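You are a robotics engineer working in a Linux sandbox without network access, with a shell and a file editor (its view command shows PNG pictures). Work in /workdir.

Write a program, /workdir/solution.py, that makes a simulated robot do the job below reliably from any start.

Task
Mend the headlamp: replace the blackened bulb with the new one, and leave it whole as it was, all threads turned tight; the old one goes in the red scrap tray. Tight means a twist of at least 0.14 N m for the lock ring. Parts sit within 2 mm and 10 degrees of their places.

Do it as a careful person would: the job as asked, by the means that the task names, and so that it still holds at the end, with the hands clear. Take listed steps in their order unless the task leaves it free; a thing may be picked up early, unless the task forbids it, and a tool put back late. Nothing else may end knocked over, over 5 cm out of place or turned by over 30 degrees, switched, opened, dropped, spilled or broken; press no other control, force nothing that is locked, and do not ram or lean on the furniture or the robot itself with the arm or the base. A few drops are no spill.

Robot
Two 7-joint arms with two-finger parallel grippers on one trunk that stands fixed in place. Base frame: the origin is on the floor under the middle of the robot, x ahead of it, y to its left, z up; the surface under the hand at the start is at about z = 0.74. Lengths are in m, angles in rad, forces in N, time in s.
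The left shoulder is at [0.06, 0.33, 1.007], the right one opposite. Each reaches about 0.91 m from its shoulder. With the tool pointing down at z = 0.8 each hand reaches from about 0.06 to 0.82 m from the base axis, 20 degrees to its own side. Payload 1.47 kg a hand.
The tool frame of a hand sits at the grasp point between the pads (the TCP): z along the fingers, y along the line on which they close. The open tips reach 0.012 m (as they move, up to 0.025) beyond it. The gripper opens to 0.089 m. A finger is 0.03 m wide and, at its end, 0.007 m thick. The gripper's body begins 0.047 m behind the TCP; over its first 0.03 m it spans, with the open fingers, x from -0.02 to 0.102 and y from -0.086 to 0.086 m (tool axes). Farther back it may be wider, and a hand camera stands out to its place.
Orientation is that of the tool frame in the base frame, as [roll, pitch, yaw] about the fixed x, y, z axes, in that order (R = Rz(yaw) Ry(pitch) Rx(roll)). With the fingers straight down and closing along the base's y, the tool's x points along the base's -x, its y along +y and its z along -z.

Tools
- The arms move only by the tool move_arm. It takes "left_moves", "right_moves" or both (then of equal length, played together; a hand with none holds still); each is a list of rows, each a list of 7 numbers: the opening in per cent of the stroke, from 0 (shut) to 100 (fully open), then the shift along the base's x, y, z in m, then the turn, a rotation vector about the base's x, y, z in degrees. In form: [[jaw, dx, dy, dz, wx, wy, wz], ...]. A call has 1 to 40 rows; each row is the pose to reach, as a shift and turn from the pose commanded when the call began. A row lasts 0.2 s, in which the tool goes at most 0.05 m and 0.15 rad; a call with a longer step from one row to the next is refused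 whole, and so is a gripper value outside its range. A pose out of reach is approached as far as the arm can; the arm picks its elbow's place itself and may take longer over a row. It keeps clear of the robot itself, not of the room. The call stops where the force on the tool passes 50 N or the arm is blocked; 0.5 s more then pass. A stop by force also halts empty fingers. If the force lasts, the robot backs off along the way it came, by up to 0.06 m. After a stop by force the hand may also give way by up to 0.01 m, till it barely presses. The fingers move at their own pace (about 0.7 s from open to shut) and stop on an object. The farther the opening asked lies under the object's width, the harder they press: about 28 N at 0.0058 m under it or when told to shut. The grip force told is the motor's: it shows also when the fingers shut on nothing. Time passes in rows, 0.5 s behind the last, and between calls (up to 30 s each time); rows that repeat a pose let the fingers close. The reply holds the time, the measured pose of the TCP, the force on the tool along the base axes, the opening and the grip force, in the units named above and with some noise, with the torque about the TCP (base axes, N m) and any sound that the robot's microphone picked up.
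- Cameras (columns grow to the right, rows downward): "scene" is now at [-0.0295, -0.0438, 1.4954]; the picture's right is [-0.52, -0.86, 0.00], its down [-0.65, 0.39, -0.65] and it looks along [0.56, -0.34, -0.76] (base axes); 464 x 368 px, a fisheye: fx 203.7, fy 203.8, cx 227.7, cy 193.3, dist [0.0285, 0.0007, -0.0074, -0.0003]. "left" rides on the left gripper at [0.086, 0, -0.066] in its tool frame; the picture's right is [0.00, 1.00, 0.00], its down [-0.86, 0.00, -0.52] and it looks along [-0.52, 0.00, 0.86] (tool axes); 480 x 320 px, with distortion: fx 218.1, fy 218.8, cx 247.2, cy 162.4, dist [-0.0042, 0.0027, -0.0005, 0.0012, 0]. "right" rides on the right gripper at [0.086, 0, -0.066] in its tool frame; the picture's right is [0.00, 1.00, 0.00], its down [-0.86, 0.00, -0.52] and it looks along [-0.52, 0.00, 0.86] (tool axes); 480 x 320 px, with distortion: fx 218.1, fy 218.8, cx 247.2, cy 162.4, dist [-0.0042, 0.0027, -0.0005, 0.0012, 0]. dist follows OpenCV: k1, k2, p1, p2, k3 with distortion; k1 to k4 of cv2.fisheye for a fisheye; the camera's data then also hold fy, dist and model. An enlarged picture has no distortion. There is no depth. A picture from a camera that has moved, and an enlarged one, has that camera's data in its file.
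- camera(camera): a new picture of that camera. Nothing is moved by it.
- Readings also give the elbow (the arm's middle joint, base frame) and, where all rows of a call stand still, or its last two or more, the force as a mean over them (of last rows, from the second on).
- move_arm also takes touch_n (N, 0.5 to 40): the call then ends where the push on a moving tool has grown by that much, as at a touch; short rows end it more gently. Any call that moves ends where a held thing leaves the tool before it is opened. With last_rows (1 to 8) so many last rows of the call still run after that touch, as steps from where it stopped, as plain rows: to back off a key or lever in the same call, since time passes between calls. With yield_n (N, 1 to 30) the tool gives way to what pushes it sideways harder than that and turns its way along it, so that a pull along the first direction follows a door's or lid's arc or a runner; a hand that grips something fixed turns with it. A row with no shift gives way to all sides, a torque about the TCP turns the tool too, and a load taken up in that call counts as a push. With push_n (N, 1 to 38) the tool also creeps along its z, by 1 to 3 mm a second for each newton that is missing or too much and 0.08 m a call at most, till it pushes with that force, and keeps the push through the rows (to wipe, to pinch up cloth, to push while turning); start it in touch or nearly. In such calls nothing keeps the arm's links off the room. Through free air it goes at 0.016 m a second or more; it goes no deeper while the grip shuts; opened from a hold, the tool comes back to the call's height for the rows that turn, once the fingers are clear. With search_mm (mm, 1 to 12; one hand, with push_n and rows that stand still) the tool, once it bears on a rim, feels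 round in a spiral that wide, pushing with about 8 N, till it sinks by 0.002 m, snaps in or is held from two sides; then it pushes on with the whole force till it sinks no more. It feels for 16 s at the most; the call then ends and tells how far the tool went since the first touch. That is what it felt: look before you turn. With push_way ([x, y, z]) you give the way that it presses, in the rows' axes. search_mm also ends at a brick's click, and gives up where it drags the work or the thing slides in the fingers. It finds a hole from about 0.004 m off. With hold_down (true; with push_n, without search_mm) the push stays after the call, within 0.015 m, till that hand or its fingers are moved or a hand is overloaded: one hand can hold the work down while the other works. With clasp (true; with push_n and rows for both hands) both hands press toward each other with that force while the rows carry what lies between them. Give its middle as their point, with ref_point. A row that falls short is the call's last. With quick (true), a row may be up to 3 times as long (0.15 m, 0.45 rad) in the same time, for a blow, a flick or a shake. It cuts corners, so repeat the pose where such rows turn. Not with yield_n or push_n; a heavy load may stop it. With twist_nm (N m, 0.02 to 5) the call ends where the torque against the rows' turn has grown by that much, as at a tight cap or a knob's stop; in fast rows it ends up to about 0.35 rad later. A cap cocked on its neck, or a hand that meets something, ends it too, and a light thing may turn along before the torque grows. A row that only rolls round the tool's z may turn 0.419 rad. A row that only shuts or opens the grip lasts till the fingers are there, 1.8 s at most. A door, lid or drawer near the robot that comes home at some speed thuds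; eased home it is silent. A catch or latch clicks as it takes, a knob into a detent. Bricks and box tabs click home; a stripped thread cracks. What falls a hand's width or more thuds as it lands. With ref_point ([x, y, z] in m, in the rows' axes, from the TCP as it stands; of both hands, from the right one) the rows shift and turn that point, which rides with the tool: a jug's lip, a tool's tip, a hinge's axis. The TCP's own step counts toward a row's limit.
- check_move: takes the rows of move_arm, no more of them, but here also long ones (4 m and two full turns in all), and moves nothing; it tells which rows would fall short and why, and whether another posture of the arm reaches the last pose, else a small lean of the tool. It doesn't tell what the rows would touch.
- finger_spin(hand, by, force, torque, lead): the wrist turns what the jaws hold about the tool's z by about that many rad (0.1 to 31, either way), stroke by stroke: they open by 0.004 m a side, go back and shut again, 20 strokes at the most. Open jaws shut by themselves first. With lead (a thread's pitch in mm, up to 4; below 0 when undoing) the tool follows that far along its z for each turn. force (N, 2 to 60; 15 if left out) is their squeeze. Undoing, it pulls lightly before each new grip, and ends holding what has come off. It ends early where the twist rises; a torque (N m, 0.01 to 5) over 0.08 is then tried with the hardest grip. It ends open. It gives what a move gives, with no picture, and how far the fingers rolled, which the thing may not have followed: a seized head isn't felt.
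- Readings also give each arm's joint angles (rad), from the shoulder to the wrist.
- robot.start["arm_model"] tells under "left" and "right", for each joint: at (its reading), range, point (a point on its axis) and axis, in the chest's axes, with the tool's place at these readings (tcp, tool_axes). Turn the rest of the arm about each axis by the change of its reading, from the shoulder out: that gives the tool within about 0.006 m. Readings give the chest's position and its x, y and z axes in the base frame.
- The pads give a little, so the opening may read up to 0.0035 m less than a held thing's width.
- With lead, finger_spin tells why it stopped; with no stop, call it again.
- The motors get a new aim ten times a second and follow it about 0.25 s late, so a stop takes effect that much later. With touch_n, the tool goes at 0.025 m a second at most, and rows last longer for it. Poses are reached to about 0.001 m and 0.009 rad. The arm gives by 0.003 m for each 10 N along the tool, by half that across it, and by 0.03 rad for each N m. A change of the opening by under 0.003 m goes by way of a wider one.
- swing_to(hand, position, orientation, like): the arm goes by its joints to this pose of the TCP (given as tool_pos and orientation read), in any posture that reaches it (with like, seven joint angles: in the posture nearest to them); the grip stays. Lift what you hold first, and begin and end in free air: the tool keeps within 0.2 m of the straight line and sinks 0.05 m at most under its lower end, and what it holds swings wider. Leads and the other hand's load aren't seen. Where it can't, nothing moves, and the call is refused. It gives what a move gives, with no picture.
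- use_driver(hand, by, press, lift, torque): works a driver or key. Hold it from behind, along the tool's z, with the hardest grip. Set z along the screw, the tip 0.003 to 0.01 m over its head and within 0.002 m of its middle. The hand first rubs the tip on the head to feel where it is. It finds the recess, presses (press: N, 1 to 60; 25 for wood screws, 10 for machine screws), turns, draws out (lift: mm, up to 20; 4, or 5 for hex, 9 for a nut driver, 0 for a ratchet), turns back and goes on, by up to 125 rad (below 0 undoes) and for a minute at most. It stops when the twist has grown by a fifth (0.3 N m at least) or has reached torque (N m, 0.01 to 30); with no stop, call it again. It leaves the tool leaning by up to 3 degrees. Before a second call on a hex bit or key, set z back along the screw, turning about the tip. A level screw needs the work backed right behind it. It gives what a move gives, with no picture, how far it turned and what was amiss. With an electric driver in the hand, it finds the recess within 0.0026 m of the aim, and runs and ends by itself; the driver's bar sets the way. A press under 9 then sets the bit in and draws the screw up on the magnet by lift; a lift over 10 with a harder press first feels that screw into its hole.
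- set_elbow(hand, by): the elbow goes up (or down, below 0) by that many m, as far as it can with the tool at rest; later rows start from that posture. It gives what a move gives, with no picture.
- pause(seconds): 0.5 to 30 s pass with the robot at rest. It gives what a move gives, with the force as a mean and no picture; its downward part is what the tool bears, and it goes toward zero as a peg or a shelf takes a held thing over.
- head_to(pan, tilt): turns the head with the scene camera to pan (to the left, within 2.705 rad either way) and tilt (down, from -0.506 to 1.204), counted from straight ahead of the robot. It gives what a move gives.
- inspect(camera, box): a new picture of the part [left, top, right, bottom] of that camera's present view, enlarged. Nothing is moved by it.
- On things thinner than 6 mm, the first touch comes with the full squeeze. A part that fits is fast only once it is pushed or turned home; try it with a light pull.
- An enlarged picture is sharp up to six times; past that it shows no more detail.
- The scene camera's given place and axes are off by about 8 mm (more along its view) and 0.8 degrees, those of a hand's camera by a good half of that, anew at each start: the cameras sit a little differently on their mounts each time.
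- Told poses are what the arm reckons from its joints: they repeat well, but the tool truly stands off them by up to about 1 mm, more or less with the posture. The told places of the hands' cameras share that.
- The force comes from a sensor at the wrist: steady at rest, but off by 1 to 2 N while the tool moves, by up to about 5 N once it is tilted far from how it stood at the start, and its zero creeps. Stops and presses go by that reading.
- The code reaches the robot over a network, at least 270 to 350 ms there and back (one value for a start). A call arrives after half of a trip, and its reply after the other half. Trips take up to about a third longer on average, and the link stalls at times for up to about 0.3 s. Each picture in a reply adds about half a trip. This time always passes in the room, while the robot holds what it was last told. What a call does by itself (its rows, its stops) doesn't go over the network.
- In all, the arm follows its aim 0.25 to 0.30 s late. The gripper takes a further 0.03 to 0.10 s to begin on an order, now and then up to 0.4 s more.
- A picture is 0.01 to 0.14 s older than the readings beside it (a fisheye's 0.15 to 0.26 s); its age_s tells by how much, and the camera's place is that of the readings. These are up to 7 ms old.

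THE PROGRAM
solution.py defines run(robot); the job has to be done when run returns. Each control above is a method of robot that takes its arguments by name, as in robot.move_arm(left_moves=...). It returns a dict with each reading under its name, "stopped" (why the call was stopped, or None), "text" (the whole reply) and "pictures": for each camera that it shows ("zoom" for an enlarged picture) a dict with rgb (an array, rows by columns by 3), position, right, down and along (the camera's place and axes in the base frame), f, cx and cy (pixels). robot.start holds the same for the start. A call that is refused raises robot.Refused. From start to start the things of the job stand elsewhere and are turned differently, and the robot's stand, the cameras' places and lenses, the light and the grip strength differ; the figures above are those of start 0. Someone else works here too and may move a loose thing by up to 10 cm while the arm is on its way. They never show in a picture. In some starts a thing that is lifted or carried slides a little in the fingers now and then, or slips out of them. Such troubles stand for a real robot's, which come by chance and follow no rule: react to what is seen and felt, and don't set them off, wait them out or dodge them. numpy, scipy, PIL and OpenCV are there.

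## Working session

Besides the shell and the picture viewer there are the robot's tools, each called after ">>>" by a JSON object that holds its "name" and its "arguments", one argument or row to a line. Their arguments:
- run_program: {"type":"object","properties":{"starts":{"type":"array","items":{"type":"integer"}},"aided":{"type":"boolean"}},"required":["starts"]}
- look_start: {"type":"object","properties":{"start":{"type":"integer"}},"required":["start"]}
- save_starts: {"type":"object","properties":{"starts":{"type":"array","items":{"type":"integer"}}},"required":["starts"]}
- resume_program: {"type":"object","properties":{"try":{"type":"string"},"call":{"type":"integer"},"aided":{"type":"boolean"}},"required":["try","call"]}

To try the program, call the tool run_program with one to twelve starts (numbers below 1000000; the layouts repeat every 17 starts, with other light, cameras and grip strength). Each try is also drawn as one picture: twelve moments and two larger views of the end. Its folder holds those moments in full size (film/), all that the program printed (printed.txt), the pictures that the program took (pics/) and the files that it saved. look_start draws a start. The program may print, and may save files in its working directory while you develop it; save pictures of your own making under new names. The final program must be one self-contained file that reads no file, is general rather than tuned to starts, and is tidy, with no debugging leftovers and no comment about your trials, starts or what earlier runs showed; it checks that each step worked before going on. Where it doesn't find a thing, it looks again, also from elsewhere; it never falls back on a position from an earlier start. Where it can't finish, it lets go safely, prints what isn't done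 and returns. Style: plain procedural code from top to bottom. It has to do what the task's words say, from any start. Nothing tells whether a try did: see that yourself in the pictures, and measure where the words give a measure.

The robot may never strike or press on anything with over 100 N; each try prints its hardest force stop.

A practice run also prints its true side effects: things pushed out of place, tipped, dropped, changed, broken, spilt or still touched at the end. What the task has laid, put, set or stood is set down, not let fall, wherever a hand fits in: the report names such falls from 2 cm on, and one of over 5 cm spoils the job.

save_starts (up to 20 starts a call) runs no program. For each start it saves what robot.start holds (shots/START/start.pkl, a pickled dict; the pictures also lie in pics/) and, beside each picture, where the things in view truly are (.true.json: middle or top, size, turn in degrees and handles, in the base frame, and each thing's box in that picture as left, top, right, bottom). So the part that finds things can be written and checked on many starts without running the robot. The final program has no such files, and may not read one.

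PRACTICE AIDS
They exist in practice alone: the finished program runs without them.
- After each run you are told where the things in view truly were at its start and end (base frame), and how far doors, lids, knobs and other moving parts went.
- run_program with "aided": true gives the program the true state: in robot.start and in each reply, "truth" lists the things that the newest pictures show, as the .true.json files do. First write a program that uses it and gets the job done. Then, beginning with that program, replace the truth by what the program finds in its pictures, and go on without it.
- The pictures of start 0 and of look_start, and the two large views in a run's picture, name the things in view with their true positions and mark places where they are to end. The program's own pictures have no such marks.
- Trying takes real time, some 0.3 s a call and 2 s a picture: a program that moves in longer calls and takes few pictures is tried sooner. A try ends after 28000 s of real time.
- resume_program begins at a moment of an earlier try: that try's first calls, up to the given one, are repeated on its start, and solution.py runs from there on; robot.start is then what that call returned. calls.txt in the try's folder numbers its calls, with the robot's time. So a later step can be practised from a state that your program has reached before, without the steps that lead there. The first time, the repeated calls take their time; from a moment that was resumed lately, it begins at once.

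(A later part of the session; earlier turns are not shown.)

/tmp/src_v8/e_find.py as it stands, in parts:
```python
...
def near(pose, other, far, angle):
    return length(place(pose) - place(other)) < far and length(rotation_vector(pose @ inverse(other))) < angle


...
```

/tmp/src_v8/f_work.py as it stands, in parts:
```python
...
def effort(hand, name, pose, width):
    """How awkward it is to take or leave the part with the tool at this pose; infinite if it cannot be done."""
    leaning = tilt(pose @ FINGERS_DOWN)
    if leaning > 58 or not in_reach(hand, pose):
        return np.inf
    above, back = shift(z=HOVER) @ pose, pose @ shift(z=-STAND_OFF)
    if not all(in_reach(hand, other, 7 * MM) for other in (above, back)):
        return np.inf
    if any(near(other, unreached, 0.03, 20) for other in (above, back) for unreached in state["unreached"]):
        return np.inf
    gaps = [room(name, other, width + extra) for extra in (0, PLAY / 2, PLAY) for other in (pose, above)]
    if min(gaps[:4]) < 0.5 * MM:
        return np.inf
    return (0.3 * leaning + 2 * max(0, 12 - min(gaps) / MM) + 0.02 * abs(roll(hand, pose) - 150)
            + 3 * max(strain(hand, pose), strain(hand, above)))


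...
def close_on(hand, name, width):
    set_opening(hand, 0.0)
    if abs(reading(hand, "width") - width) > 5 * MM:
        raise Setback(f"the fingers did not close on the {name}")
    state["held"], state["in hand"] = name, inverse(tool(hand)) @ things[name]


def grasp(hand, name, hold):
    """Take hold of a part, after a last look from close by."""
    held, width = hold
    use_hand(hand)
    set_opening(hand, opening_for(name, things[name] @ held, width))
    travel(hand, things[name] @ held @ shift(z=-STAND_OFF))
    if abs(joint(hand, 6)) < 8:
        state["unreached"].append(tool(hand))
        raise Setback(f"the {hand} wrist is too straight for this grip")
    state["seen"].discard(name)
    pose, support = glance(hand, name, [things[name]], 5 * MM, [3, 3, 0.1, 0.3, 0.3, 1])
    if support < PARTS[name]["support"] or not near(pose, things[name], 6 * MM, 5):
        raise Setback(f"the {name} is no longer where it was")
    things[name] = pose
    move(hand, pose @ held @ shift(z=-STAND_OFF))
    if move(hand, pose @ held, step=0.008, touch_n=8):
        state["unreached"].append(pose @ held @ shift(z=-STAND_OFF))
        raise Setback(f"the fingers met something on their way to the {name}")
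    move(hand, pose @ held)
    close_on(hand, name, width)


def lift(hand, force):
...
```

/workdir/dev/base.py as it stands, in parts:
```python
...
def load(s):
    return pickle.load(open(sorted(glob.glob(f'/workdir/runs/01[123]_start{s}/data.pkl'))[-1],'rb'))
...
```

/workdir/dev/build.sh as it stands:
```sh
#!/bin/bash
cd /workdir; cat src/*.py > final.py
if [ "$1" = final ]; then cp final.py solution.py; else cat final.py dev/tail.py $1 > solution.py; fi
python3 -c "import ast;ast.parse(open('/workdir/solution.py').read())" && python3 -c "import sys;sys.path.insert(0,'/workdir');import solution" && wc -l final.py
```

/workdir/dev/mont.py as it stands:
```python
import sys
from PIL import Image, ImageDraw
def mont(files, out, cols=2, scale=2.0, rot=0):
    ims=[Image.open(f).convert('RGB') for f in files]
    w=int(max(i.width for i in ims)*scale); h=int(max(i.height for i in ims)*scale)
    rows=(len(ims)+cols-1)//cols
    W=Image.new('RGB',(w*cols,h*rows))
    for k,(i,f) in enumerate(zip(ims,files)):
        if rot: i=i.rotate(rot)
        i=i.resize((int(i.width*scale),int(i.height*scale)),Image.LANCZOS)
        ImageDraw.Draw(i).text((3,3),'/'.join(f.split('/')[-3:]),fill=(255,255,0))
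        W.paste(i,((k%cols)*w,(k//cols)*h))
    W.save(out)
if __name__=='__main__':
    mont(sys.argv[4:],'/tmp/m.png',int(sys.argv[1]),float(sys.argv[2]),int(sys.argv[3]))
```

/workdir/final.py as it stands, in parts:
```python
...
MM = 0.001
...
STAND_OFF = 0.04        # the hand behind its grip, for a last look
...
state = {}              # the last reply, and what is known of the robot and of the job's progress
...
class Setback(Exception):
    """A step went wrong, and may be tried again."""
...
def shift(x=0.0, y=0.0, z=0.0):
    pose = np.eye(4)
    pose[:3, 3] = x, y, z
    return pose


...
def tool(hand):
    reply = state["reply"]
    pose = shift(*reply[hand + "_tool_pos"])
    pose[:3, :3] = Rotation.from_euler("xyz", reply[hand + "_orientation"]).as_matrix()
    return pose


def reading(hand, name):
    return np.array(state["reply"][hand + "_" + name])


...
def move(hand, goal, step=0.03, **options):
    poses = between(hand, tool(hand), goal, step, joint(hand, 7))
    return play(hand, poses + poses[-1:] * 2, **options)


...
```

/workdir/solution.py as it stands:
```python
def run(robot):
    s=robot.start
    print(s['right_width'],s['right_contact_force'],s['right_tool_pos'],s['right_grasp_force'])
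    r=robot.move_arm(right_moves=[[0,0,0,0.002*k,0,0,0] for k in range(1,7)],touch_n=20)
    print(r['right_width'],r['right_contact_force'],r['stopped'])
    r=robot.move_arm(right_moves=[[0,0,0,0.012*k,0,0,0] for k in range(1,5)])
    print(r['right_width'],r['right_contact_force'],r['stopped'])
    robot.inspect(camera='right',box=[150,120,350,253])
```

```bash
cd /workdir; cat src/c_see.py src/e_find.py
```

```text
# ---------------------------------------------------------------- pictures

def told_camera(picture):
    pose = shift(*picture["position"])
    axes = np.c_[picture["right"], picture["down"], picture["along"]]
    pose[:3, :3] = Rotation.from_matrix(axes).as_matrix()
    return pose


def make_view(picture, camera):
    """An enlarged picture with its camera's pose, ready for measuring."""
    tones = cv2.GaussianBlur(16 * np.sqrt(picture["rgb"].astype(np.float32)), (0, 0), 1.0)
    return {"camera": camera, "f": picture["f"], "centre": np.array([picture["cx"], picture["cy"]]),
            "rgb": picture["rgb"], "tones": tones, "gradients": {}}


def project(view, points):
    local = (np.asarray(points) - view["camera"][:3, 3]) @ view["camera"][:3, :3]
    return view["centre"] + view["f"] * local[..., :2] / np.maximum(local[..., 2:], 1e-3)


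def on_level(view, pixels, height):
    """Where the rays through these pixels meet a level plane."""
    flat = (np.atleast_2d(pixels) - view["centre"]) / view["f"]
    rays = np.c_[flat, np.ones(len(flat))] @ view["camera"][:3, :3].T
    return place(view["camera"]) + rays * (height - view["camera"][2, 3]) / np.minimum(rays[:, 2:], -1e-3)


def sample(image, pixels):
    flat = pixels.reshape(-1, 2).astype(np.float32)
    padded = np.resize(flat, (len(flat) // 1024 + 1, 1024, 2))
    values = cv2.remap(image, padded, None, cv2.INTER_LINEAR).reshape(-1, *image.shape[2:])
    return values[:len(flat)].reshape(*pixels.shape[:-1], *image.shape[2:])


def in_picture(view, pixels):
    return ((pixels > 3) & (pixels < np.array(view["rgb"].shape[1::-1]) - 4)).all(-1)


def hand_view(hand, point, half):
    """Enlarged picture by a hand's camera of what lies within `half` of a point."""
    lens = state["lens"][hand]
    camera = tool(hand) @ state["mount"][hand]
    local = apply(inverse(camera), point)
    size = np.array(lens["rgb"].shape[1::-1])
    extent = size / 2 * min(1.0, 2 * half * lens["f"] / local[2] / size[1])
    middle = np.clip([lens["cx"], lens["cy"]] + lens["f"] * local[:2] / local[2], extent, size - extent)
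    box = np.r_[middle - extent, middle + extent].round().astype(int).tolist()
    return make_view(robot.inspect(camera=hand, box=box)["pictures"]["zoom"], camera)


def head_view(point, zoom):
    """Enlarged picture by the head's camera round a point."""
    lens = state["lens"]["scene"]
    local = apply(inverse(told_camera(lens)), point)
    off_axis = np.arctan2(length(local[:2]), local[2])
    size = np.array(lens["rgb"].shape[1::-1])
    extent = size / 2 / zoom
    middle = [lens["cx"], lens["cy"]] + lens["f"] * off_axis * local[:2] / length(local[:2])
    middle = np.clip(middle, extent, size - extent)
    box = np.r_[middle - extent, middle + extent].round().astype(int).tolist()
    picture = robot.inspect(camera="scene", box=box)["pictures"]["zoom"]
    return make_view(picture, told_camera(picture))


# ---------------------------------------------------------------- what stands out in a picture

def disc(radius, thickness=-1):
    radius = int(radius)
    return cv2.circle(np.zeros((2 * radius + 1,) * 2, np.uint8), (radius, radius), radius, 1, thickness)


def pixels_per_mm(view):
    middle = on_level(view, np.array(view["rgb"].shape[1::-1]) / 2, TABLE + 0.04)[0]
    return view["f"] * MM / length(middle - place(view["camera"]))


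def log_colours(view):
    return np.log(cv2.GaussianBlur(view["rgb"].astype(np.float32), (0, 0), 1.0) + 6)


def seen_in(view, image, points):
    """An image of the view's size, read where the points show; not a number where they do not."""
    pixels = project(view, points)
    return np.where(in_picture(view, pixels), sample(image, pixels), np.nan)


def brass(view, points):
    """How much yellower than its surroundings a small patch at each point is, as a bulb's blades are."""
    scale, colours = pixels_per_mm(view), log_colours(view)
    small = cv2.morphologyEx(colours[..., :2].min(2) - colours[..., 2], cv2.MORPH_TOPHAT, disc(7 * scale)) ** 2
    image = cv2.GaussianBlur(small, (0, 0), 3.5 * scale) - 3.5 * cv2.GaussianBlur(small, (0, 0), 12 * scale)
    return seen_in(view, image, points)


def tones_round(view, points, radii, facing):
    """For each radius in mm, the tones on a circle round each point, darkest first."""
    tone = cv2.GaussianBlur(log_colours(view).mean(2), (0, 0), 2 * pixels_per_mm(view))
    circles = [circle(radius * MM, 0, 8)[:, :3] @ facing[:3, :3].T for radius in radii]
    return [np.sort([seen_in(view, tone, points + offset) for offset in offsets], 0) for offsets in circles]


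def dark_patch(view, points):
    """How much darker than its surroundings a patch of the boot's size round each point is."""
    middle, rim, outside = tones_round(view, points, (8, 24, 46), view["camera"])
    return outside[:4].mean(0) - np.maximum(middle[-1], rim[4:].mean(0))


def pale_band(view, points):
    """How much paler than its hole and its surroundings a level band of the ring's size round each point is."""
    hole, band, outside = tones_round(view, points, (4, 19, 42), np.eye(4))
    return band[1] - np.maximum(hole[4], outside[5])


def change(view, earlier, points):
    """How much the picture has changed round each point since an earlier one from the same place."""
    difference = log_colours(view) - log_colours(earlier)
    difference = length(difference - np.median(difference, axis=(0, 1)))
    return seen_in(view, cv2.GaussianBlur(difference, (0, 0), 10 * pixels_per_mm(view)), points)


def largest_patch(mask):
    """Pixels of the largest connected part of a mask."""
    _, labels = cv2.connectedComponents(cv2.morphologyEx(mask.astype(np.uint8), cv2.MORPH_OPEN, disc(1)))
    return np.argwhere(labels == 1 + np.bincount(labels.ravel(), minlength=2)[1:].argmax())[:, ::-1]


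def tray_in(view):
    """Pose of the red tray's floor, with x along its length; None if the picture does not show it."""
    colours = log_colours(view)
    pixels = largest_patch(colours[..., 0] - colours[..., 1] > 0.7)
    if len(pixels) < 100:
        return None
    middle, size, angle = cv2.minAreaRect(on_level(view, pixels, TABLE + 0.02)[:, :2].astype(np.float32))
    return shift(*middle, TABLE + 0.004) @ turn(z=angle + 90 * (size[1] > size[0]))


# Of each part: the width at which it is held, the height in its frame that the fingers must stay
# above, the measure by which it stands out in a picture, the height of that mark in its frame and
# over the table, and the support that a fit must have.
PARTS = {name: dict(zip(("shape", "width", "floor", "measure", "mark", "height", "support"), row)) for name, *row in [
    ("boot", BOOT, 0.030, 0.034, dark_patch, 0.026, 0.026, 0.45),
    ("ring", RING, 0.055, -0.0152, pale_band, -0.0076, 0.015, 0.36),
    ("old bulb", BULB, 0.018, 0.0, brass, 0.021, 0.04, 0.35),
    ("new bulb", BULB, 0.018, 0.0, brass, 0.021, 0.04, 0.35)]}
SHAPES = {"lamp": LAMP, "socket": SOCKET, "tray": TRAY, **{name: part["shape"] for name, part in PARTS.items()}}
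SEAT = {"boot": shift(z=-20.7 * MM), "ring": shift(z=3.5 * MM),
        "old bulb": shift(z=-0.55 * MM), "new bulb": shift(z=-0.55 * MM)}


def mark(name, pose):
    return apply(pose, [0, 0, PARTS[name]["mark"]])


def home(name):
    """A part's place in the lamp. The turn of the round parts is counted from how they sat at first."""
    lamp = things["lamp"]
    return (lamp if SHAPES[name] is BULB else shift(*place(lamp))) @ SEAT[name]


def off_lamp(pose):
    return length((pose - things["lamp"])[:2, 3]) > 0.1


def standing(but=()):
    """Shapes and poses of the things that are known and not in the hand."""
    return [(SHAPES[name], pose) for name, pose in things.items() if name != state["held"] and name not in but]


# ---------------------------------------------------------------- moving clear of things

def clearance(points, but=()):
    """The least distance of the points from the table and from what stands on it."""
    gaps = [points[:, 2].min() - TABLE - (0 if "lamp" in things else LAMP_HEIGHT)]
    gaps += [np.maximum(area.query(points[:, :2])[0], points[:, 2] - top).min() for area, top in state["clutter"]]
    gaps += [distance(shape, apply(inverse(pose), points)).min() for shape, pose in standing(but)]
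    return min(gaps)


def hand_points(hand):
    """Points all over the hand and what it holds, in the tool frame."""
    points = gripper(round(float(reading(hand, "width")) / MM))["points"]
    if state["held"]:
        points = np.vstack([points, apply(state["in hand"], SHAPES[state["held"]]["points"])])
    return points


def head_for(hand, goal):
    """Move towards a pose, rising and drawing back on the way as far as is needed to pass everything."""
    def drawn_back(pose, height):
        rise = max(0.0, height - pose[2, 3])
        inward = (SHOULDER[hand] - place(pose)) * [1, 1, 0]
        back = np.clip(stretch(hand, pose) - 0.42, 0, 0.6 * rise + 0.2 * (height - lowest))
        return shift(*back * inward / length(inward) + [0, 0, rise]) @ pose

    start, points = tool(hand), hand_points(hand)
    lowest = min(start[2, 3], goal[2, 3])
    wanted = min(0.02, 0.9 * clearance(apply(start, points)), 0.9 * clearance(apply(goal, points)))
    routes = []
    for height in lowest + np.arange(0, 0.25, 0.02):
        stops = [start, drawn_back(start, height), drawn_back(goal, height), goal]
        poses = [pose for a, b in zip(stops, stops[1:]) for pose in between(hand, a, b, 0.02)]
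        routes.append((min(min(clearance(apply(pose, points)) - wanted, MAX_STRETCH + 0.012 - stretch(hand, pose))
                           for pose in poses), stops))
        if routes[-1][0] >= 0:
            break
    was_flipped = flipped(hand)
    for stop in max(routes, key=lambda route: route[0])[1][1:]:
        if near(tool(hand), stop, 2 * MM, 1) or flipped(hand) and not was_flipped:
            continue
        if move(hand, stop):
            raise Setback(f"the {hand} arm was stopped on its way")
        if abs(joint(hand, 3)) > 26:
            robot.set_elbow(hand=hand, by=0.2)
            state["reply"] = robot.pause(seconds=0.5)


def swing_wrist_back(hand):
    """Undo a flip of the empty hand's wrist, in the free air at the place of rest."""
    pose = rest_pose(hand)
    head_for(hand, hand_pose(hand, place(pose), roll(hand, tool(hand))))
    try:
        robot.swing_to(hand=hand, position=place(pose).tolist(), like=USUAL_POSTURE,
                       orientation=Rotation.from_matrix(pose[:3, :3]).as_euler("xyz").tolist())
    except robot.Refused:
        print(f"The {hand} wrist cannot be swung back, and works on as it is.")
    state["reply"] = robot.pause(seconds=0.5)


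def travel(hand, goal):
    for tries_left in (2, 1, 0):
        may_swing = tries_left and not state["held"]
        if may_swing and flipped(hand):
            swing_wrist_back(hand)
        head_for(hand, goal)
        if near(tool(hand), goal, 8 * MM, 3) and not (may_swing and flipped(hand)):
            return
    state["unreached"].append(goal)
    raise Setback(f"the {hand} arm fell short of its goal")


def near(pose, other, far, angle):
    return length(place(pose) - place(other)) < far and length(rotation_vector(pose @ inverse(other))) < angle


def rest_pose(hand):
    return hand_pose(hand, np.array([0.40, 0.50 * SIDE[hand], 1.03]), 45)


def rest(hand):
    if not near(tool(hand), rest_pose(hand), 0.01, 5):
        travel(hand, rest_pose(hand))


def rest_both():
    for hand in SIDE:
        rest(hand)


def use_hand(hand):
    """Bring the other hand out of the way. On first use, find the camera's true place from the fingers."""
    rest("right" if hand == "left" else "left")
    state["hand"] = hand
    for y in (0.25, 0.35, 0.15):
        if hand in state["calibrated"]:
            return
        travel(hand, hand_pose(hand, np.array([0.40, y * SIDE[hand], 0.97]), 45))
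        views = [hand_view(hand, apply(tool(hand), [0, way * 0.05, -0.005]), 0.036) for way in (1, -1)]
        offset, support = finger_offset([dict(view, camera=state["mount"][hand]) for view in views])
        if support > 0.35:
            state["mount"][hand] = inverse(offset) @ state["mount"][hand]
            state["calibrated"].add(hand)


def nearer_hand(point):
    return "left" if point[1] > 0.015 else "right"


# ---------------------------------------------------------------- looking for things

def survey():
    """Map the table from the head's camera: the tray, the leaflet, and whatever else stands there."""
    rest_both()
    robot.head_to(pan=0.0, tilt=0.85)
    state["lens"]["scene"] = robot.camera(camera="scene")["pictures"]["scene"]
    view = head_view([0.55, 0.0, TABLE], 1.7)
    xs, ys = np.arange(0.2, 1.45, 0.005), span(0.7, 0.005)
    cells = grid(xs, ys, [TABLE]).reshape(len(xs), len(ys), 3)
    colours = sample(log_colours(view), project(view, cells))
    colours -= np.median(colours[20:110, 70:210], axis=(0, 1))
    tone = colours.mean(2)
    columns, rows = largest_patch(tone > 0.42).T
    corners = cv2.boxPoints(cv2.minAreaRect(project(view, cells[rows, columns]).astype(np.float32)))
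    paper = cv2.fillConvexPoly(np.zeros(view["rgb"].shape[:2], np.uint8), corners.round().astype(np.int32), 1)
    state["coloured"] = cells[length(colours - tone[..., None]) > 0.2]
    state["leaflet"] = cKDTree(cells[sample(paper, project(view, cells)) > 0][:, :2])
    state["clutter"] = [(state["leaflet"], TABLE + 0.28)]
    tray = tray_in(view)
    if tray is None:
        look_at_tray()
    else:
        things["tray"] = tray


def note_clutter():
    """Coloured things other than the lamp and the tray count as obstacles."""
    cells = state["coloured"]
    other = (abs(cells - place(things["lamp"]))[:, :2].max(1) > 0.135) & (length(cells - place(things["tray"])) > 0.125)
    state["clutter"].append((cKDTree(cells[other, :2]), TABLE + 0.05))


def off_leaflet(points):
    return state["leaflet"].query(points[..., :2], distance_upper_bound=0.03)[0] > 0.025


def unclaimed(name, points):
    """Which points belong neither to the leaflet nor to another part that looks the same."""
    twins = [mark(other, pose) for other, pose in things.items() if other != name and SHAPES[other] is SHAPES[name]]
    return np.all([off_leaflet(points)] + [length((points - twin)[:, :2]) > 0.035 for twin in twins], axis=0)


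def peaks(points, measures, count):
    """The points, well apart, at which the measures from several pictures are highest."""
    scores = np.nan_to_num(np.fmax.reduce(measures))
    for _ in range(count):
        spot = points[scores.argmax()]
        scores *= length(points - spot) > 0.08
        yield spot


def spots_from_head(name):
    """Where the head's camera sees something like the part, then where things have changed since its first look."""
    rest_both()
    height = TABLE + (PARTS[name]["height"] if "lamp" in things else 0.12)
    points = grid(np.arange(0.21, 0.9, 0.003), np.arange(-0.5, 0.6, 0.003), [height])
    points = points[unclaimed(name, points)]
    views = [head_view([x, y, TABLE], 4) for x, y in grid([0.42, 0.74], [-0.28, 0.05, 0.38])]
    first = state.setdefault("first look", views)
    for spot in peaks(points, [PARTS[name]["measure"](view, points) for view in views], 3):
        yield spot, True
    if first is not views:
        for spot in peaks(points, [change(view, earlier, points) for view, earlier in zip(views, first)], 6):
            yield spot, SHAPES[name] is BULB


def viewpoint(hand, point, rolled):
    """A free pose with this roll from which the hand's camera looks straight at a point."""
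    points = gripper(round(STROKE / MM))["points"]
    choices = grid(np.arange(0, 50, 3), [0.21, 0.24, 0.27, 0.3])
    for leaning, far in choices[np.argsort(choices @ [1, 300], kind="stable")]:
        pose = hand_pose(hand, point, rolled, leaning)
        camera = pose @ state["mount"][hand]
        pose = shift(*point - apply(camera, [0, 0, far])) @ pose
        if in_reach(hand, pose) and clearance(apply(pose, points)) > 0.025:
            return pose
    return None


def wide_view(hand, point):
    """A picture of a point's surroundings, with the hand's own fingers painted out."""
    view = hand_view(hand, point, 0.14)
    view["rgb"] = view["rgb"].copy()
    points = gripper(round(float(reading(hand, "width")) / MM))["points"]
    for way in (1, -1):
        finger = points[(points[:, 2] > -48 * MM) & (abs(points[:, 0]) < 0.02) & (way * points[:, 1] > 0)]
        hull = cv2.convexHull(project(view, apply(tool(hand), finger)).astype(np.int32))
        cv2.fillConvexPoly(view["rgb"], hull, np.median(view["rgb"], axis=(0, 1)).tolist())
    return view


def views_round(name, spot, hunt):
    """Close pictures of a spot from three sides. When hunting, it moves to what looks most like the part."""
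    hand = nearer_hand(spot)
    use_hand(hand)
    heights = TABLE + np.arange(0.005 if "lamp" in things else 0.11, LAMP_HEIGHT, 0.003)
    points = grid(spot[0] + span(0.13, 0.003), spot[1] + span(0.13, 0.003), heights)
    points = points[unclaimed(name, points)]
    views, votes = [], -0.002 * length(points - spot)
    for rolled in (50, 145, 240)[::1 if roll(hand, tool(hand)) < 145 else -1]:
        pose = viewpoint(hand, spot, rolled)
        if pose is not None:
            travel(hand, pose)
            if state["opening"][hand] < STROKE:
                set_opening(hand, STROKE)
            if hunt:
                scores = np.nan_to_num(PARTS[name]["measure"](wide_view(hand, spot), points))
                votes = votes + np.sqrt(np.maximum(scores, 0))
                spot = points[votes.argmax()]
            views.append(hand_view(hand, spot, 0.055))
    return views, spot


def recognise(name, guesses, views):
    """Fit a part to pictures from guesses of its axis. Returns pose and support."""
    others = standing(but=[name])
    if SHAPES[name] is not BULB:
        return locate(SHAPES[name], guesses, views, 28 * MM, [28, 28, 28, 8, 8, 1], others)
    pose, _ = locate(BULB_BODY, guesses, views, 9 * MM, [9, 9, 9, 8, 8, 1], others)
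    return locate(BULB, [pose @ turn(z=angle) for angle in range(0, 360, 6)], views, 3 * MM, [5] * 6, others)


def possible(name, pose, slack):
    """Whether a part can have this pose: not below its seat, nor sunk into the lamp or the table."""
    if "lamp" not in things:
        return True
    if length((pose - things["lamp"])[:2, 3]) < 0.012:
        return (pose - home(name))[2, 3] > -slack
    points = apply(pose, SHAPES[name]["points"])
    return min(points[:, 2].min() - TABLE, distance(LAMP, apply(inverse(things["lamp"]), points)).min()) > -slack


def bulb_name(pose, views):
    """Which bulb this is, by how much darker its glass is than the pictures are on the whole."""
    glass = apply(pose, grid([-4, 4], [-4, 4], range(-36, -19, 2)) * MM)
    tones = [log_colours(view).max(2) for view in views]
    darkness = [np.median(tone) - np.median(sample(tone, project(view, glass))) for view, tone in zip(views, tones)]
    return "old bulb" if np.median(darkness) > 0.52 else "new bulb"


def examine(name, spot, hunt):
    """The part's pose if it is at this spot, upright or lying any other way; else None."""
    views, spot = views_round(name, spot, hunt)
    upright = [shift(z=rise) for rise in span(16 * MM, 8 * MM)]
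    overturned = [pose @ turn(y=180) for pose in upright if name == "ring"]
    leaning = [lean(towards, angle) for angle in range(12, 181, 12)
               for towards in np.linspace(0, 360, 1 + int(30 * np.sin(np.radians(angle))), endpoint=False)]
    best, most = None, PARTS[name]["support"]
    for attitudes in overturned, upright, leaning:
        guesses = [shift(*spot) @ attitude @ shift(z=-PARTS[name]["mark"]) for attitude in attitudes]
        guesses = [guess for guess in guesses if possible(name, guess, (14 if SHAPES[name] is BULB else 30) * MM)]
        if guesses and len(views) > 1:
            pose, support = recognise(name, guesses, views)
            if support > most and off_leaflet(place(pose)) and possible(name, pose, 5 * MM):
                best, most = pose, support
                if tilt(pose) < 3 and support > 1.3 * PARTS[name]["support"]:
                    break
    in_doubt = best is not None and SHAPES[name] is BULB and state["bulb has fallen"] and tilt(best) > 40
    if in_doubt and bulb_name(best, views) != name:
        things[bulb_name(best, views)] = best
        return None
    return best


def places_to_look(name, expected):
    """Spots where a part may be, the likeliest first, each with whether to hunt round it."""
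    if expected is not None:
        if SHAPES[name] is not BULB or not off_lamp(expected):
            yield mark(name, expected), False
        yield mark(name, expected), True
    yield from spots_from_head(name)
    middle = things["lamp"][:2, 3] if "lamp" in things else [0.6, 0.0]
    for x, y in sorted(grid([-0.32, -0.1, 0.12], [-0.33, -0.11, 0.11, 0.33]).tolist(), key=length):
        yield np.array([middle[0] + x, middle[1] + y, TABLE + 0.04]), True


def find(name):
    for spot, hunt in places_to_look(name, things.get(name)):
        pose = examine(name, spot, hunt)
        if pose is not None:
            if SHAPES[name] is not BULB and name in things:
                pose = pose @ turn(z=lean_and_yaw(things[name])[1] - lean_and_yaw(pose)[1])
            things[name] = pose
            state["seen"].add(name)
            return
    raise GiveUp(f"the {name} cannot be found")


def tray_spots():
    """Spots where the tray may be, the likeliest first."""
    if "tray" in things:
        yield place(things["tray"])
    rest_both()
    tray = tray_in(head_view([0.55, 0.0, TABLE], 1.7))
    if tray is not None:
        yield place(tray)
    yield from grid([0.6, 0.4], [-0.3, 0.0, 0.3], [TABLE])


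def tray_near(spot):
    """The tray's pose in a hand camera's picture of a spot; None if it shows from no side."""
    hand = nearer_hand(spot)
    use_hand(hand)
    for rolled in sorted((50, 145, 240), key=lambda rolled: abs(rolled - roll(hand, tool(hand)))):
        pose = viewpoint(hand, spot, rolled)
        if pose is not None:
            travel(hand, pose)
            tray = tray_in(hand_view(hand, spot, 0.2))
            if tray is not None:
                return tray
    return None


def look_at_tray():
    """Measure the tray's pose from close by, once more if it stands off the middle of the picture."""
    for spot in tray_spots():
        tray = tray_near(spot)
        if tray is not None and length(place(tray) - spot) > 0.04:
            tray = tray_near(place(tray))
        if tray is not None:
            things["tray"] = tray
            return
    raise GiveUp("the scrap tray cannot be found")


def glance(hand, name, guesses, half, slack):
    """Fit a thing in one picture from where the hand is. Returns pose and support."""
    view = hand_view(hand, apply(guesses[0], SHAPES[name]["points"].mean(0)), 0.042)
    others = standing(but=[name]) + [(gripper(round(float(reading(hand, "width")) / MM), True), tool(hand))]
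    if state["held"] not in (None, name):
        others.append((SHAPES[state["held"]], tool(hand) @ state["in hand"]))
    return locate(SHAPES[name], guesses, [view], half, slack, others)
```

```bash
cd /workdir; python3 - <<'E'
import re
p='src/f_work.py'; s=open(p).read()
s=s.replace('''    if abs(reading(hand, "width") - width) > 5 * MM:
''','''    if not -6 * MM < reading(hand, "width") - width < 5 * MM:
''')
s=s.replace('''    """Take hold of a part, after a last look from close by."""
''','''    """Take hold of a part, after a last look from close by. A grip that fails is not planned again."""
''')
s=s.replace('''    move(hand, pose @ held @ shift(z=-STAND_OFF))
    if move(hand, pose @ held, step=0.008, touch_n=8):
        state["unreached"].append(pose @ held @ shift(z=-STAND_OFF))
        raise Setback(f"the fingers met something on their way to the {name}")
    move(hand, pose @ held)
    close_on(hand, name, width)
''','''    move(hand, pose @ held @ shift(z=-STAND_OFF))
    state["unreached"].append(tool(hand))
    if move(hand, pose @ held, step=0.008, touch_n=8):
        raise Setback(f"the fingers met something on their way to the {name}")
    move(hand, pose @ held)
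    close_on(hand, name, width)
    state["unreached"].pop()
''')
s=s.replace('for unreached in state["unreached"]','for failed in state["failed poses"]').replace('near(other, unreached,','near(other, failed,')
s=s.replace('"unreached"','"failed poses"')
open(p,'w').write(s)
p='src/e_find.py'; s=open(p).read()
s=s.replace('"unreached"','"failed poses"')
open(p,'w').write(s)
E
grep -n 'unreached' src/*.py dev/*.py; grep -n 'failed poses' src/*.py; awk 'length>120' src/*.py; dev/build.sh
```

```text
src/e_find.py:175:    state["failed poses"].append(goal)
src/f_work.py:44:    if any(near(other, failed, 0.03, 20) for other in (above, back) for failed in state["failed poses"]):
src/f_work.py:137:        state["failed poses"].append(tool(hand))
src/f_work.py:145:    state["failed poses"].append(tool(hand))
src/f_work.py:150:    state["failed poses"].pop()
src/f_work.py:495:                  "seen": set(), "clutter": [], "failed poses": [], "bulb has fallen": False,
1474 final.py
```

>>> {"name": "run_program", "arguments": {
  "starts": [20417,170,187,204,221,179,196,213]
}}

```text
start 20417: the program ran to its end; ended at 1209 s after 415 calls; force stops 0; side effects: none; picture: runs/052_start20417/film.png
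truly, at the start (base frame, m): new bulb middle [0.558, -0.003, 0.764], turned 21.0 degrees; rubber boot middle [0.66, -0.05, 0.859], turned -90.0 degrees; scrap top [0.66, -0.32, 0.744], turned -90.0 degrees; yellow marked input gear middle [0.34, 0.09, 0.748], turned -102.0 degrees
truly, at the end (base frame, m): new bulb middle [0.657, -0.05, 0.842], turned -90.0 degrees; rubber boot middle [0.66, -0.05, 0.859], turned -90.0 degrees; blackened bulb middle [0.656, -0.317, 0.755], turned -27.0 degrees; scrap top [0.66, -0.32, 0.744], turned -90.0 degrees; red scrap tray middle [0.66, -0.32, 0.755], turned -90.0 degrees
The lamp is mended; the lock ring was turned to 0.21 N m.

start 170: the program ran to its end; ended at 1044 s after 398 calls; force stops 0; side effects: none; picture: runs/052_start170/film.png
truly, at the start (base frame, m): new bulb middle [0.558, -0.003, 0.764], turned 21.0 degrees; rubber boot middle [0.66, -0.05, 0.859], turned -90.0 degrees; scrap top [0.66, -0.32, 0.744], turned -90.0 degrees; yellow marked input gear middle [0.34, 0.09, 0.748], turned -102.0 degrees
truly, at the end (base frame, m): new bulb middle [0.657, -0.05, 0.842], turned -90.0 degrees; rubber boot middle [0.66, -0.05, 0.859], turned -90.0 degrees; blackened bulb middle [0.656, -0.317, 0.755], turned -29.0 degrees; scrap top [0.66, -0.32, 0.744], turned -90.0 degrees; red scrap tray middle [0.66, -0.32, 0.755], turned -90.0 degrees
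The lamp is mended; the lock ring was turned to 0.19 N m.

start 187: the program ran to its end; ended at 992 s after 356 calls; force stops 0; side effects: none; picture: runs/052_start187/film.png
truly, at the start (base frame, m): new bulb middle [0.558, -0.003, 0.764], turned 21.0 degrees; rubber boot middle [0.66, -0.05, 0.859], turned -90.0 degrees; scrap top [0.66, -0.32, 0.744], turned -90.0 degrees; yellow marked input gear middle [0.34, 0.09, 0.748], turned -102.0 degrees; red scrap tray middle [0.66, -0.32, 0.755], turned -90.0 degrees; bulb block middle [0.7, 0.2, 0.765], turned -90.0 degrees
truly, at the end (base frame, m): new bulb middle [0.657, -0.05, 0.842], turned -90.0 degrees; rubber boot middle [0.66, -0.05, 0.859], turned -90.0 degrees; blackened bulb middle [0.653, -0.316, 0.756], turned -27.0 degrees; scrap top [0.66, -0.32, 0.744], turned -90.0 degrees; red scrap tray middle [0.66, -0.32, 0.755], turned -90.0 degrees
The lamp is mended; the lock ring was turned to 0.21 N m.

start 204: the program ran to its end; ended at 1013 s after 363 calls; force stops 0; side effects: none; picture: runs/052_start204/film.png
truly, at the start (base frame, m): new bulb middle [0.558, -0.003, 0.764], turned 21.0 degrees; rubber boot middle [0.66, -0.05, 0.859], turned -90.0 degrees; scrap top [0.66, -0.32, 0.744], turned -90.0 degrees; yellow marked input gear middle [0.34, 0.09, 0.748], turned -102.0 degrees; red scrap tray middle [0.66, -0.32, 0.755], turned -90.0 degrees
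truly, at the end (base frame, m): new bulb middle [0.657, -0.05, 0.842], turned -90.0 degrees; rubber boot middle [0.66, -0.05, 0.859], turned -90.0 degrees; blackened bulb middle [0.655, -0.315, 0.755], turned -26.0 degrees; scrap top [0.66, -0.32, 0.744], turned -90.0 degrees; red scrap tray middle [0.66, -0.32, 0.755], turned -90.0 degrees
The lamp is mended; the lock ring was turned to 0.20 N m.

start 221: the program ran to its end; ended at 1061 s after 406 calls; force stops 0; side effects: none; picture: runs/052_start221/film.png
truly, at the start (base frame, m): new bulb middle [0.558, -0.003, 0.764], turned 21.0 degrees; rubber boot middle [0.66, -0.05, 0.859], turned -90.0 degrees; scrap top [0.66, -0.32, 0.744], turned -90.0 degrees; yellow marked input gear middle [0.34, 0.09, 0.748], turned -102.0 degrees; red scrap tray middle [0.66, -0.32, 0.755], turned -90.0 degrees
truly, at the end (base frame, m): new bulb middle [0.657, -0.05, 0.842], turned -90.0 degrees; rubber boot middle [0.66, -0.05, 0.859], turned -89.0 degrees; blackened bulb middle [0.654, -0.315, 0.756], turned -25.0 degrees; scrap top [0.66, -0.32, 0.744], turned -90.0 degrees; red scrap tray middle [0.66, -0.32, 0.755], turned -90.0 degrees
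The lamp is mended; the lock ring was turned to 0.21 N m.

start 179: the program ran to its end; ended at 996 s after 405 calls; force stops 0; side effects: none; picture: runs/052_start179/film.png
truly, at the start (base frame, m): new bulb middle [0.78, 0.283, 0.751], turned 76.0 degrees; rubber boot middle [0.66, 0.05, 0.859], turned -90.0 degrees; scrap top [0.66, -0.22, 0.744], turned -90.0 degrees; yellow marked input gear middle [0.34, 0.19, 0.748], turned -102.0 degrees; bulb block middle [0.674, 0.34, 0.765], turned -86.0 degrees
truly, at the end (base frame, m): new bulb middle [0.657, 0.05, 0.842], turned -90.0 degrees; rubber boot middle [0.66, 0.05, 0.859], turned -90.0 degrees; scrap top [0.66, -0.22, 0.744], turned -90.0 degrees; bulb block middle [0.674, 0.34, 0.765], turned -86.0 degrees; yellow marked input gear middle [0.34, 0.19, 0.748], turned -102.0 degrees
The lamp is mended; the lock ring was turned to 0.20 N m.

start 196: the program ran to its end; ended at 962 s after 354 calls; force stops 0; side effects: none; picture: runs/052_start196/film.png
truly, at the start (base frame, m): new bulb middle [0.78, 0.283, 0.751], turned 76.0 degrees; rubber boot middle [0.66, 0.05, 0.859], turned -90.0 degrees; scrap top [0.66, -0.22, 0.744], turned -90.0 degrees; yellow marked input gear middle [0.34, 0.19, 0.748], turned -102.0 degrees; red scrap tray middle [0.66, -0.22, 0.755], turned -90.0 degrees
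truly, at the end (base frame, m): new bulb middle [0.657, 0.05, 0.842], turned -89.0 degrees; rubber boot middle [0.66, 0.05, 0.859], turned -90.0 degrees; blackened bulb middle [0.659, -0.224, 0.755], turned -155.0 degrees; scrap top [0.66, -0.22, 0.744], turned -90.0 degrees; bulb block middle [0.674, 0.34, 0.765], turned -86.0 degrees; yellow marked input gear middle [0.34, 0.19, 0.748], turned -102.0 degrees
The lamp is mended; the lock ring was turned to 0.20 N m.

start 213: the program ran to its end; ended at 946 s after 386 calls; force stops 0; side effects: none; picture: runs/052_start213/film.png
truly, at the start (base frame, m): new bulb middle [0.78, 0.284, 0.751], turned 76.0 degrees; rubber boot middle [0.66, 0.05, 0.859], turned -90.0 degrees; scrap top [0.66, -0.22, 0.744], turned -90.0 degrees; yellow marked input gear middle [0.34, 0.19, 0.748], turned -102.0 degrees; red scrap tray middle [0.66, -0.22, 0.755], turned -90.0 degrees; bulb block middle [0.674, 0.341, 0.765], turned -86.0 degrees
truly, at the end (base frame, m): new bulb middle [0.657, 0.05, 0.842], turned -90.0 degrees; rubber boot middle [0.66, 0.05, 0.859], turned -94.0 degrees; scrap top [0.66, -0.22, 0.744], turned -90.0 degrees; bulb block middle [0.674, 0.341, 0.765], turned -86.0 degrees; yellow marked input gear middle [0.34, 0.19, 0.748], turned -102.0 degrees
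The lamp is mended; the lock ring was turned to 0.19 N m.
```

```bash
cd /workdir; ls runs | tail -30; ls runs/049* | head -30
```

```text
048_start144
048_start147
048_start149
048_start151
048_start153
048_start156
048_start160
048_start162
049_start105123
049_start20417
049_start216789
049_start31555
049_start327450
049_start438901
049_start48213
049_start57002
049_start69871
049_start70340
049_start83119
049_start94466
050_start20417
051_start20417
052_start170
052_start179
052_start187
052_start196
052_start204
052_start20417
052_start213
052_start221
runs/049_start105123:
calls.txt
film
film.png
pics
printed.txt
solution.py

runs/049_start20417:
calls.txt
film
film.png
pics
printed.txt
solution.py

runs/049_start216789:
calls.txt
film
film.png
pics
printed.txt
solution.py

runs/049_start31555:
calls.txt
film
film.png
pics
printed.txt
```

View /workdir/runs/052_start179/film.png

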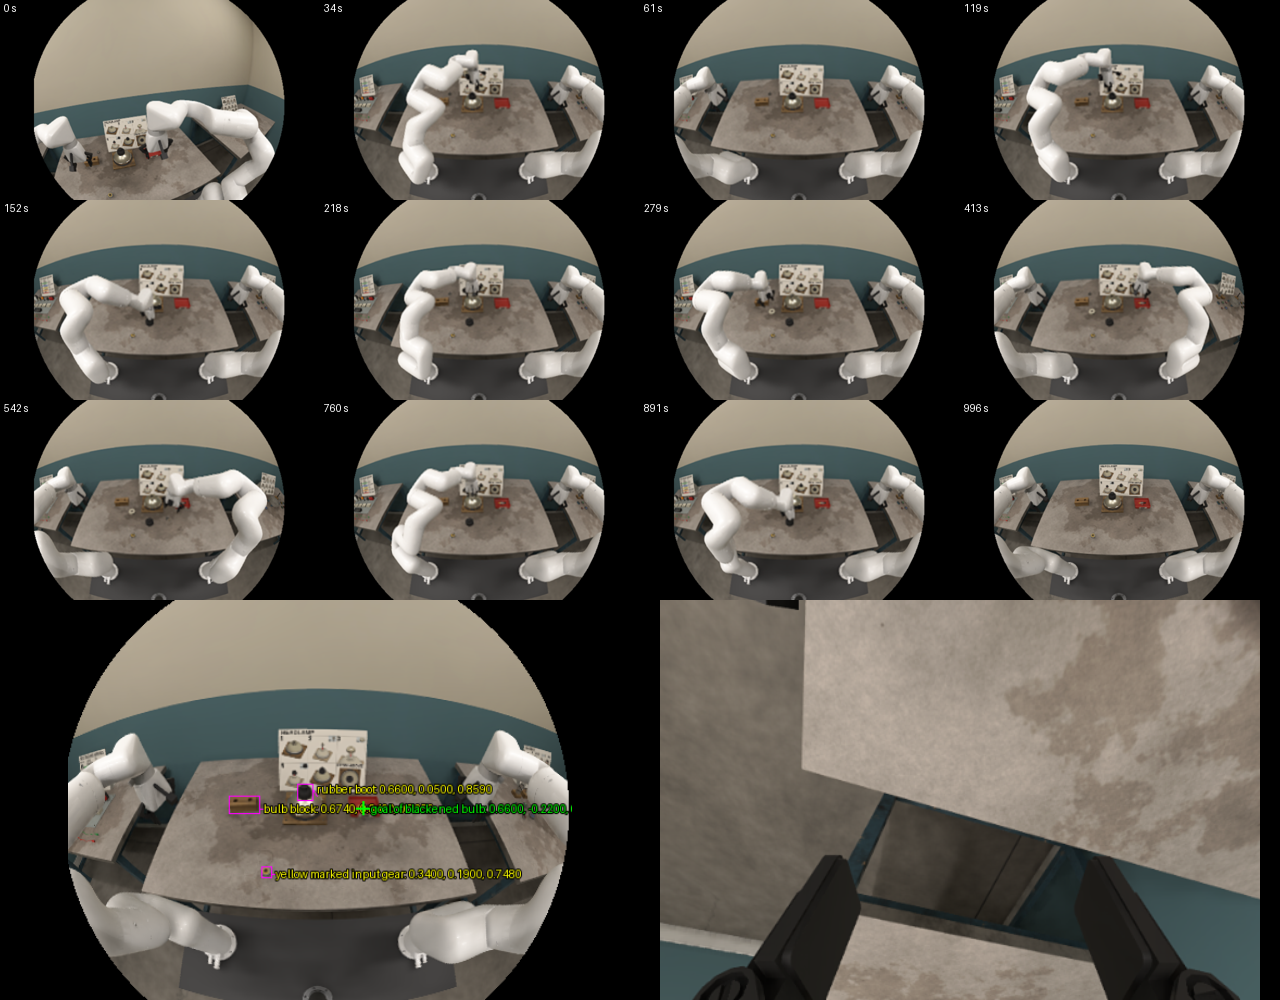

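```bash
cd /workdir; ls runs/052_start179/film; for d in 052_start179 052_start213 049_start31555 049_start83119; do echo $d; tail -3 runs/$d/printed.txt | cut -c1-200; grep -n -i inspect runs/$d/calls.txt | wc -l; ls runs/$d/pics | grep png | wc -l; done; head -5 runs/052_start179/calls.txt | cut -c1-200
```

```text
00_0s.png
01_34s.png
02_61s.png
03_119s.png
04_152s.png
05_218s.png
06_279s.png
07_413s.png
08_542s.png
09_760s.png
10_891s.png
11_996s.png
052_start179
The lamp is mended; the lock ring was turned to 0.20 N m.
77
81
052_start213
The lamp is mended; the lock ring was turned to 0.19 N m.
77
81
049_start31555
The lamp is mended; the lock ring was turned to 0.22 N m.
69
73
049_start83119
The lamp is mended; the lock ring was turned to 0.23 N m.
69
73
1 3.4 s move_arm
2 5.0 s set_elbow
3 6.5 s pause
4 10.2 s move_arm
5 11.9 s set_elbow
```

```bash
cd /workdir; cat > dev/ends.py <<'E'
"""Montage of: last close tray picture, end-scene tray crop, for runs given."""
import sys, glob, json, cv2, numpy as np
tiles=[]
for d in sys.argv[1:]:
    pics=sorted(glob.glob(d+'/pics/*.png'))
    best=None
    for p in pics:
        if 'zoom' not in p: continue
        im=cv2.imread(p).astype(float)+6
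        red=(np.log(im[...,2])-np.log(im[...,1])>0.7)
        try: j=json.load(open(p[:-4]+'.json'))
        except Exception: continue
        pos=j.get('position',[0,0,2])
        if red.mean()>0.04 and pos[2]<1.2: best=(p,red)
    p,red=best
    ys,xs=np.nonzero(red); im=cv2.imread(p)
    y0,y1,x0,x1=np.percentile(ys,1),np.percentile(ys,99),np.percentile(xs,1),np.percentile(xs,99)
    c=im[max(0,int(y0)-15):int(y1)+15,max(0,int(x0)-15):int(x1)+15]
    c=cv2.resize(c,(300,300))
    e=cv2.imread(sorted(glob.glob(d+'/film/*.png'))[-1]).astype(float)+6
    r=(np.log(e[...,2])-np.log(e[...,1])>0.7).astype(np.uint8)
    n,l,st,cen=cv2.connectedComponentsWithStats(r); k=1+st[1:,4].argmax(); cx,cy=cen[k].astype(int)
    e=cv2.resize((e-6).astype(np.uint8)[cy-30:cy+30,cx-80:cx+25],(300,171),interpolation=cv2.INTER_CUBIC)
    t=np.vstack([c,e]); cv2.putText(t,d.split('/')[-1]+' '+p.split('/')[-1][:3],(3,14),0,0.5,(0,255,255),1)
    tiles.append(t)
while len(tiles)%4: tiles.append(tiles[0]*0)
cv2.imwrite('/tmp/m.png',np.vstack([np.hstack(tiles[i:i+4]) for i in range(0,len(tiles),4)]))
E
python3 dev/ends.py runs/052_start179 runs/052_start213 runs/049_start31555 runs/049_start83119
```

```text
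(no output)
```

View /tmp/m.png

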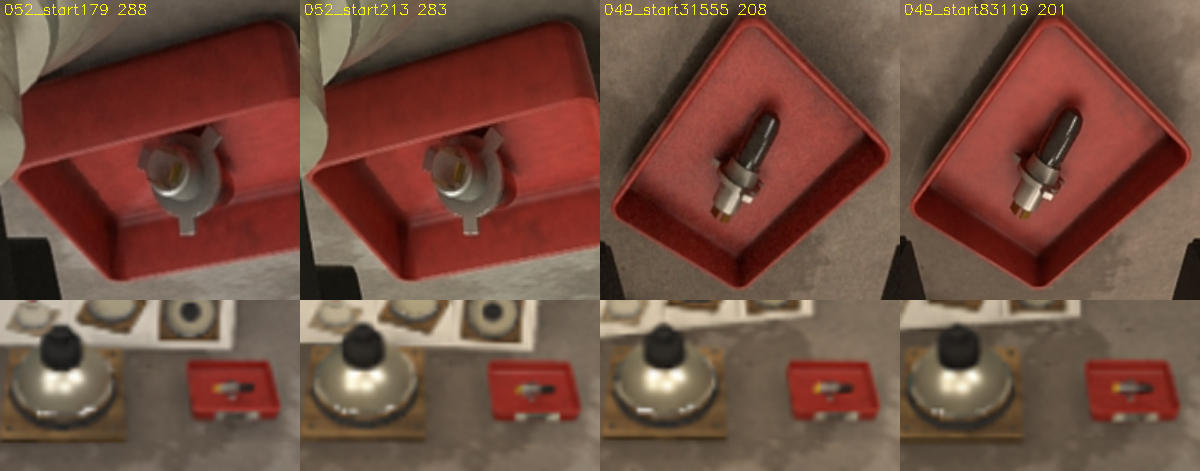

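```bash
cd /workdir; ls runs/049_start83119/pics/*zoom*.png | tail -24 | tr '\n' ' '; python3 dev/mont.py 6 0.42 0 $(ls runs/049_start83119/pics/*zoom*.png | tail -24); dev/build.sh final; cp solution.py /tmp/final_053.py; rm -rf /tmp/src_v9; cp -r src /tmp/src_v9; cmp solution.py final.py
```

```text
runs/049_start83119/pics/191_zoom.png runs/049_start83119/pics/192_zoom.png runs/049_start83119/pics/194_zoom.png runs/049_start83119/pics/195_zoom.png runs/049_start83119/pics/197_zoom.png runs/049_start83119/pics/198_zoom.png runs/049_start83119/pics/201_zoom.png runs/049_start83119/pics/208_zoom.png runs/049_start83119/pics/219_zoom.png runs/049_start83119/pics/220_zoom.png runs/049_start83119/pics/225_zoom.png runs/049_start83119/pics/237_zoom.png runs/049_start83119/pics/239_zoom.png runs/049_start83119/pics/244_zoom.png runs/049_start83119/pics/247_zoom.png runs/049_start83119/pics/258_zoom.png runs/049_start83119/pics/297_zoom.png runs/049_start83119/pics/299_zoom.png runs/049_start83119/pics/301_zoom.png runs/049_start83119/pics/305_zoom.png runs/049_start83119/pics/315_zoom.png runs/049_start83119/pics/340_zoom.png runs/049_start83119/pics/342_zoom.png runs/049_start83119/pics/347_zoom.png 1474 final.py
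```

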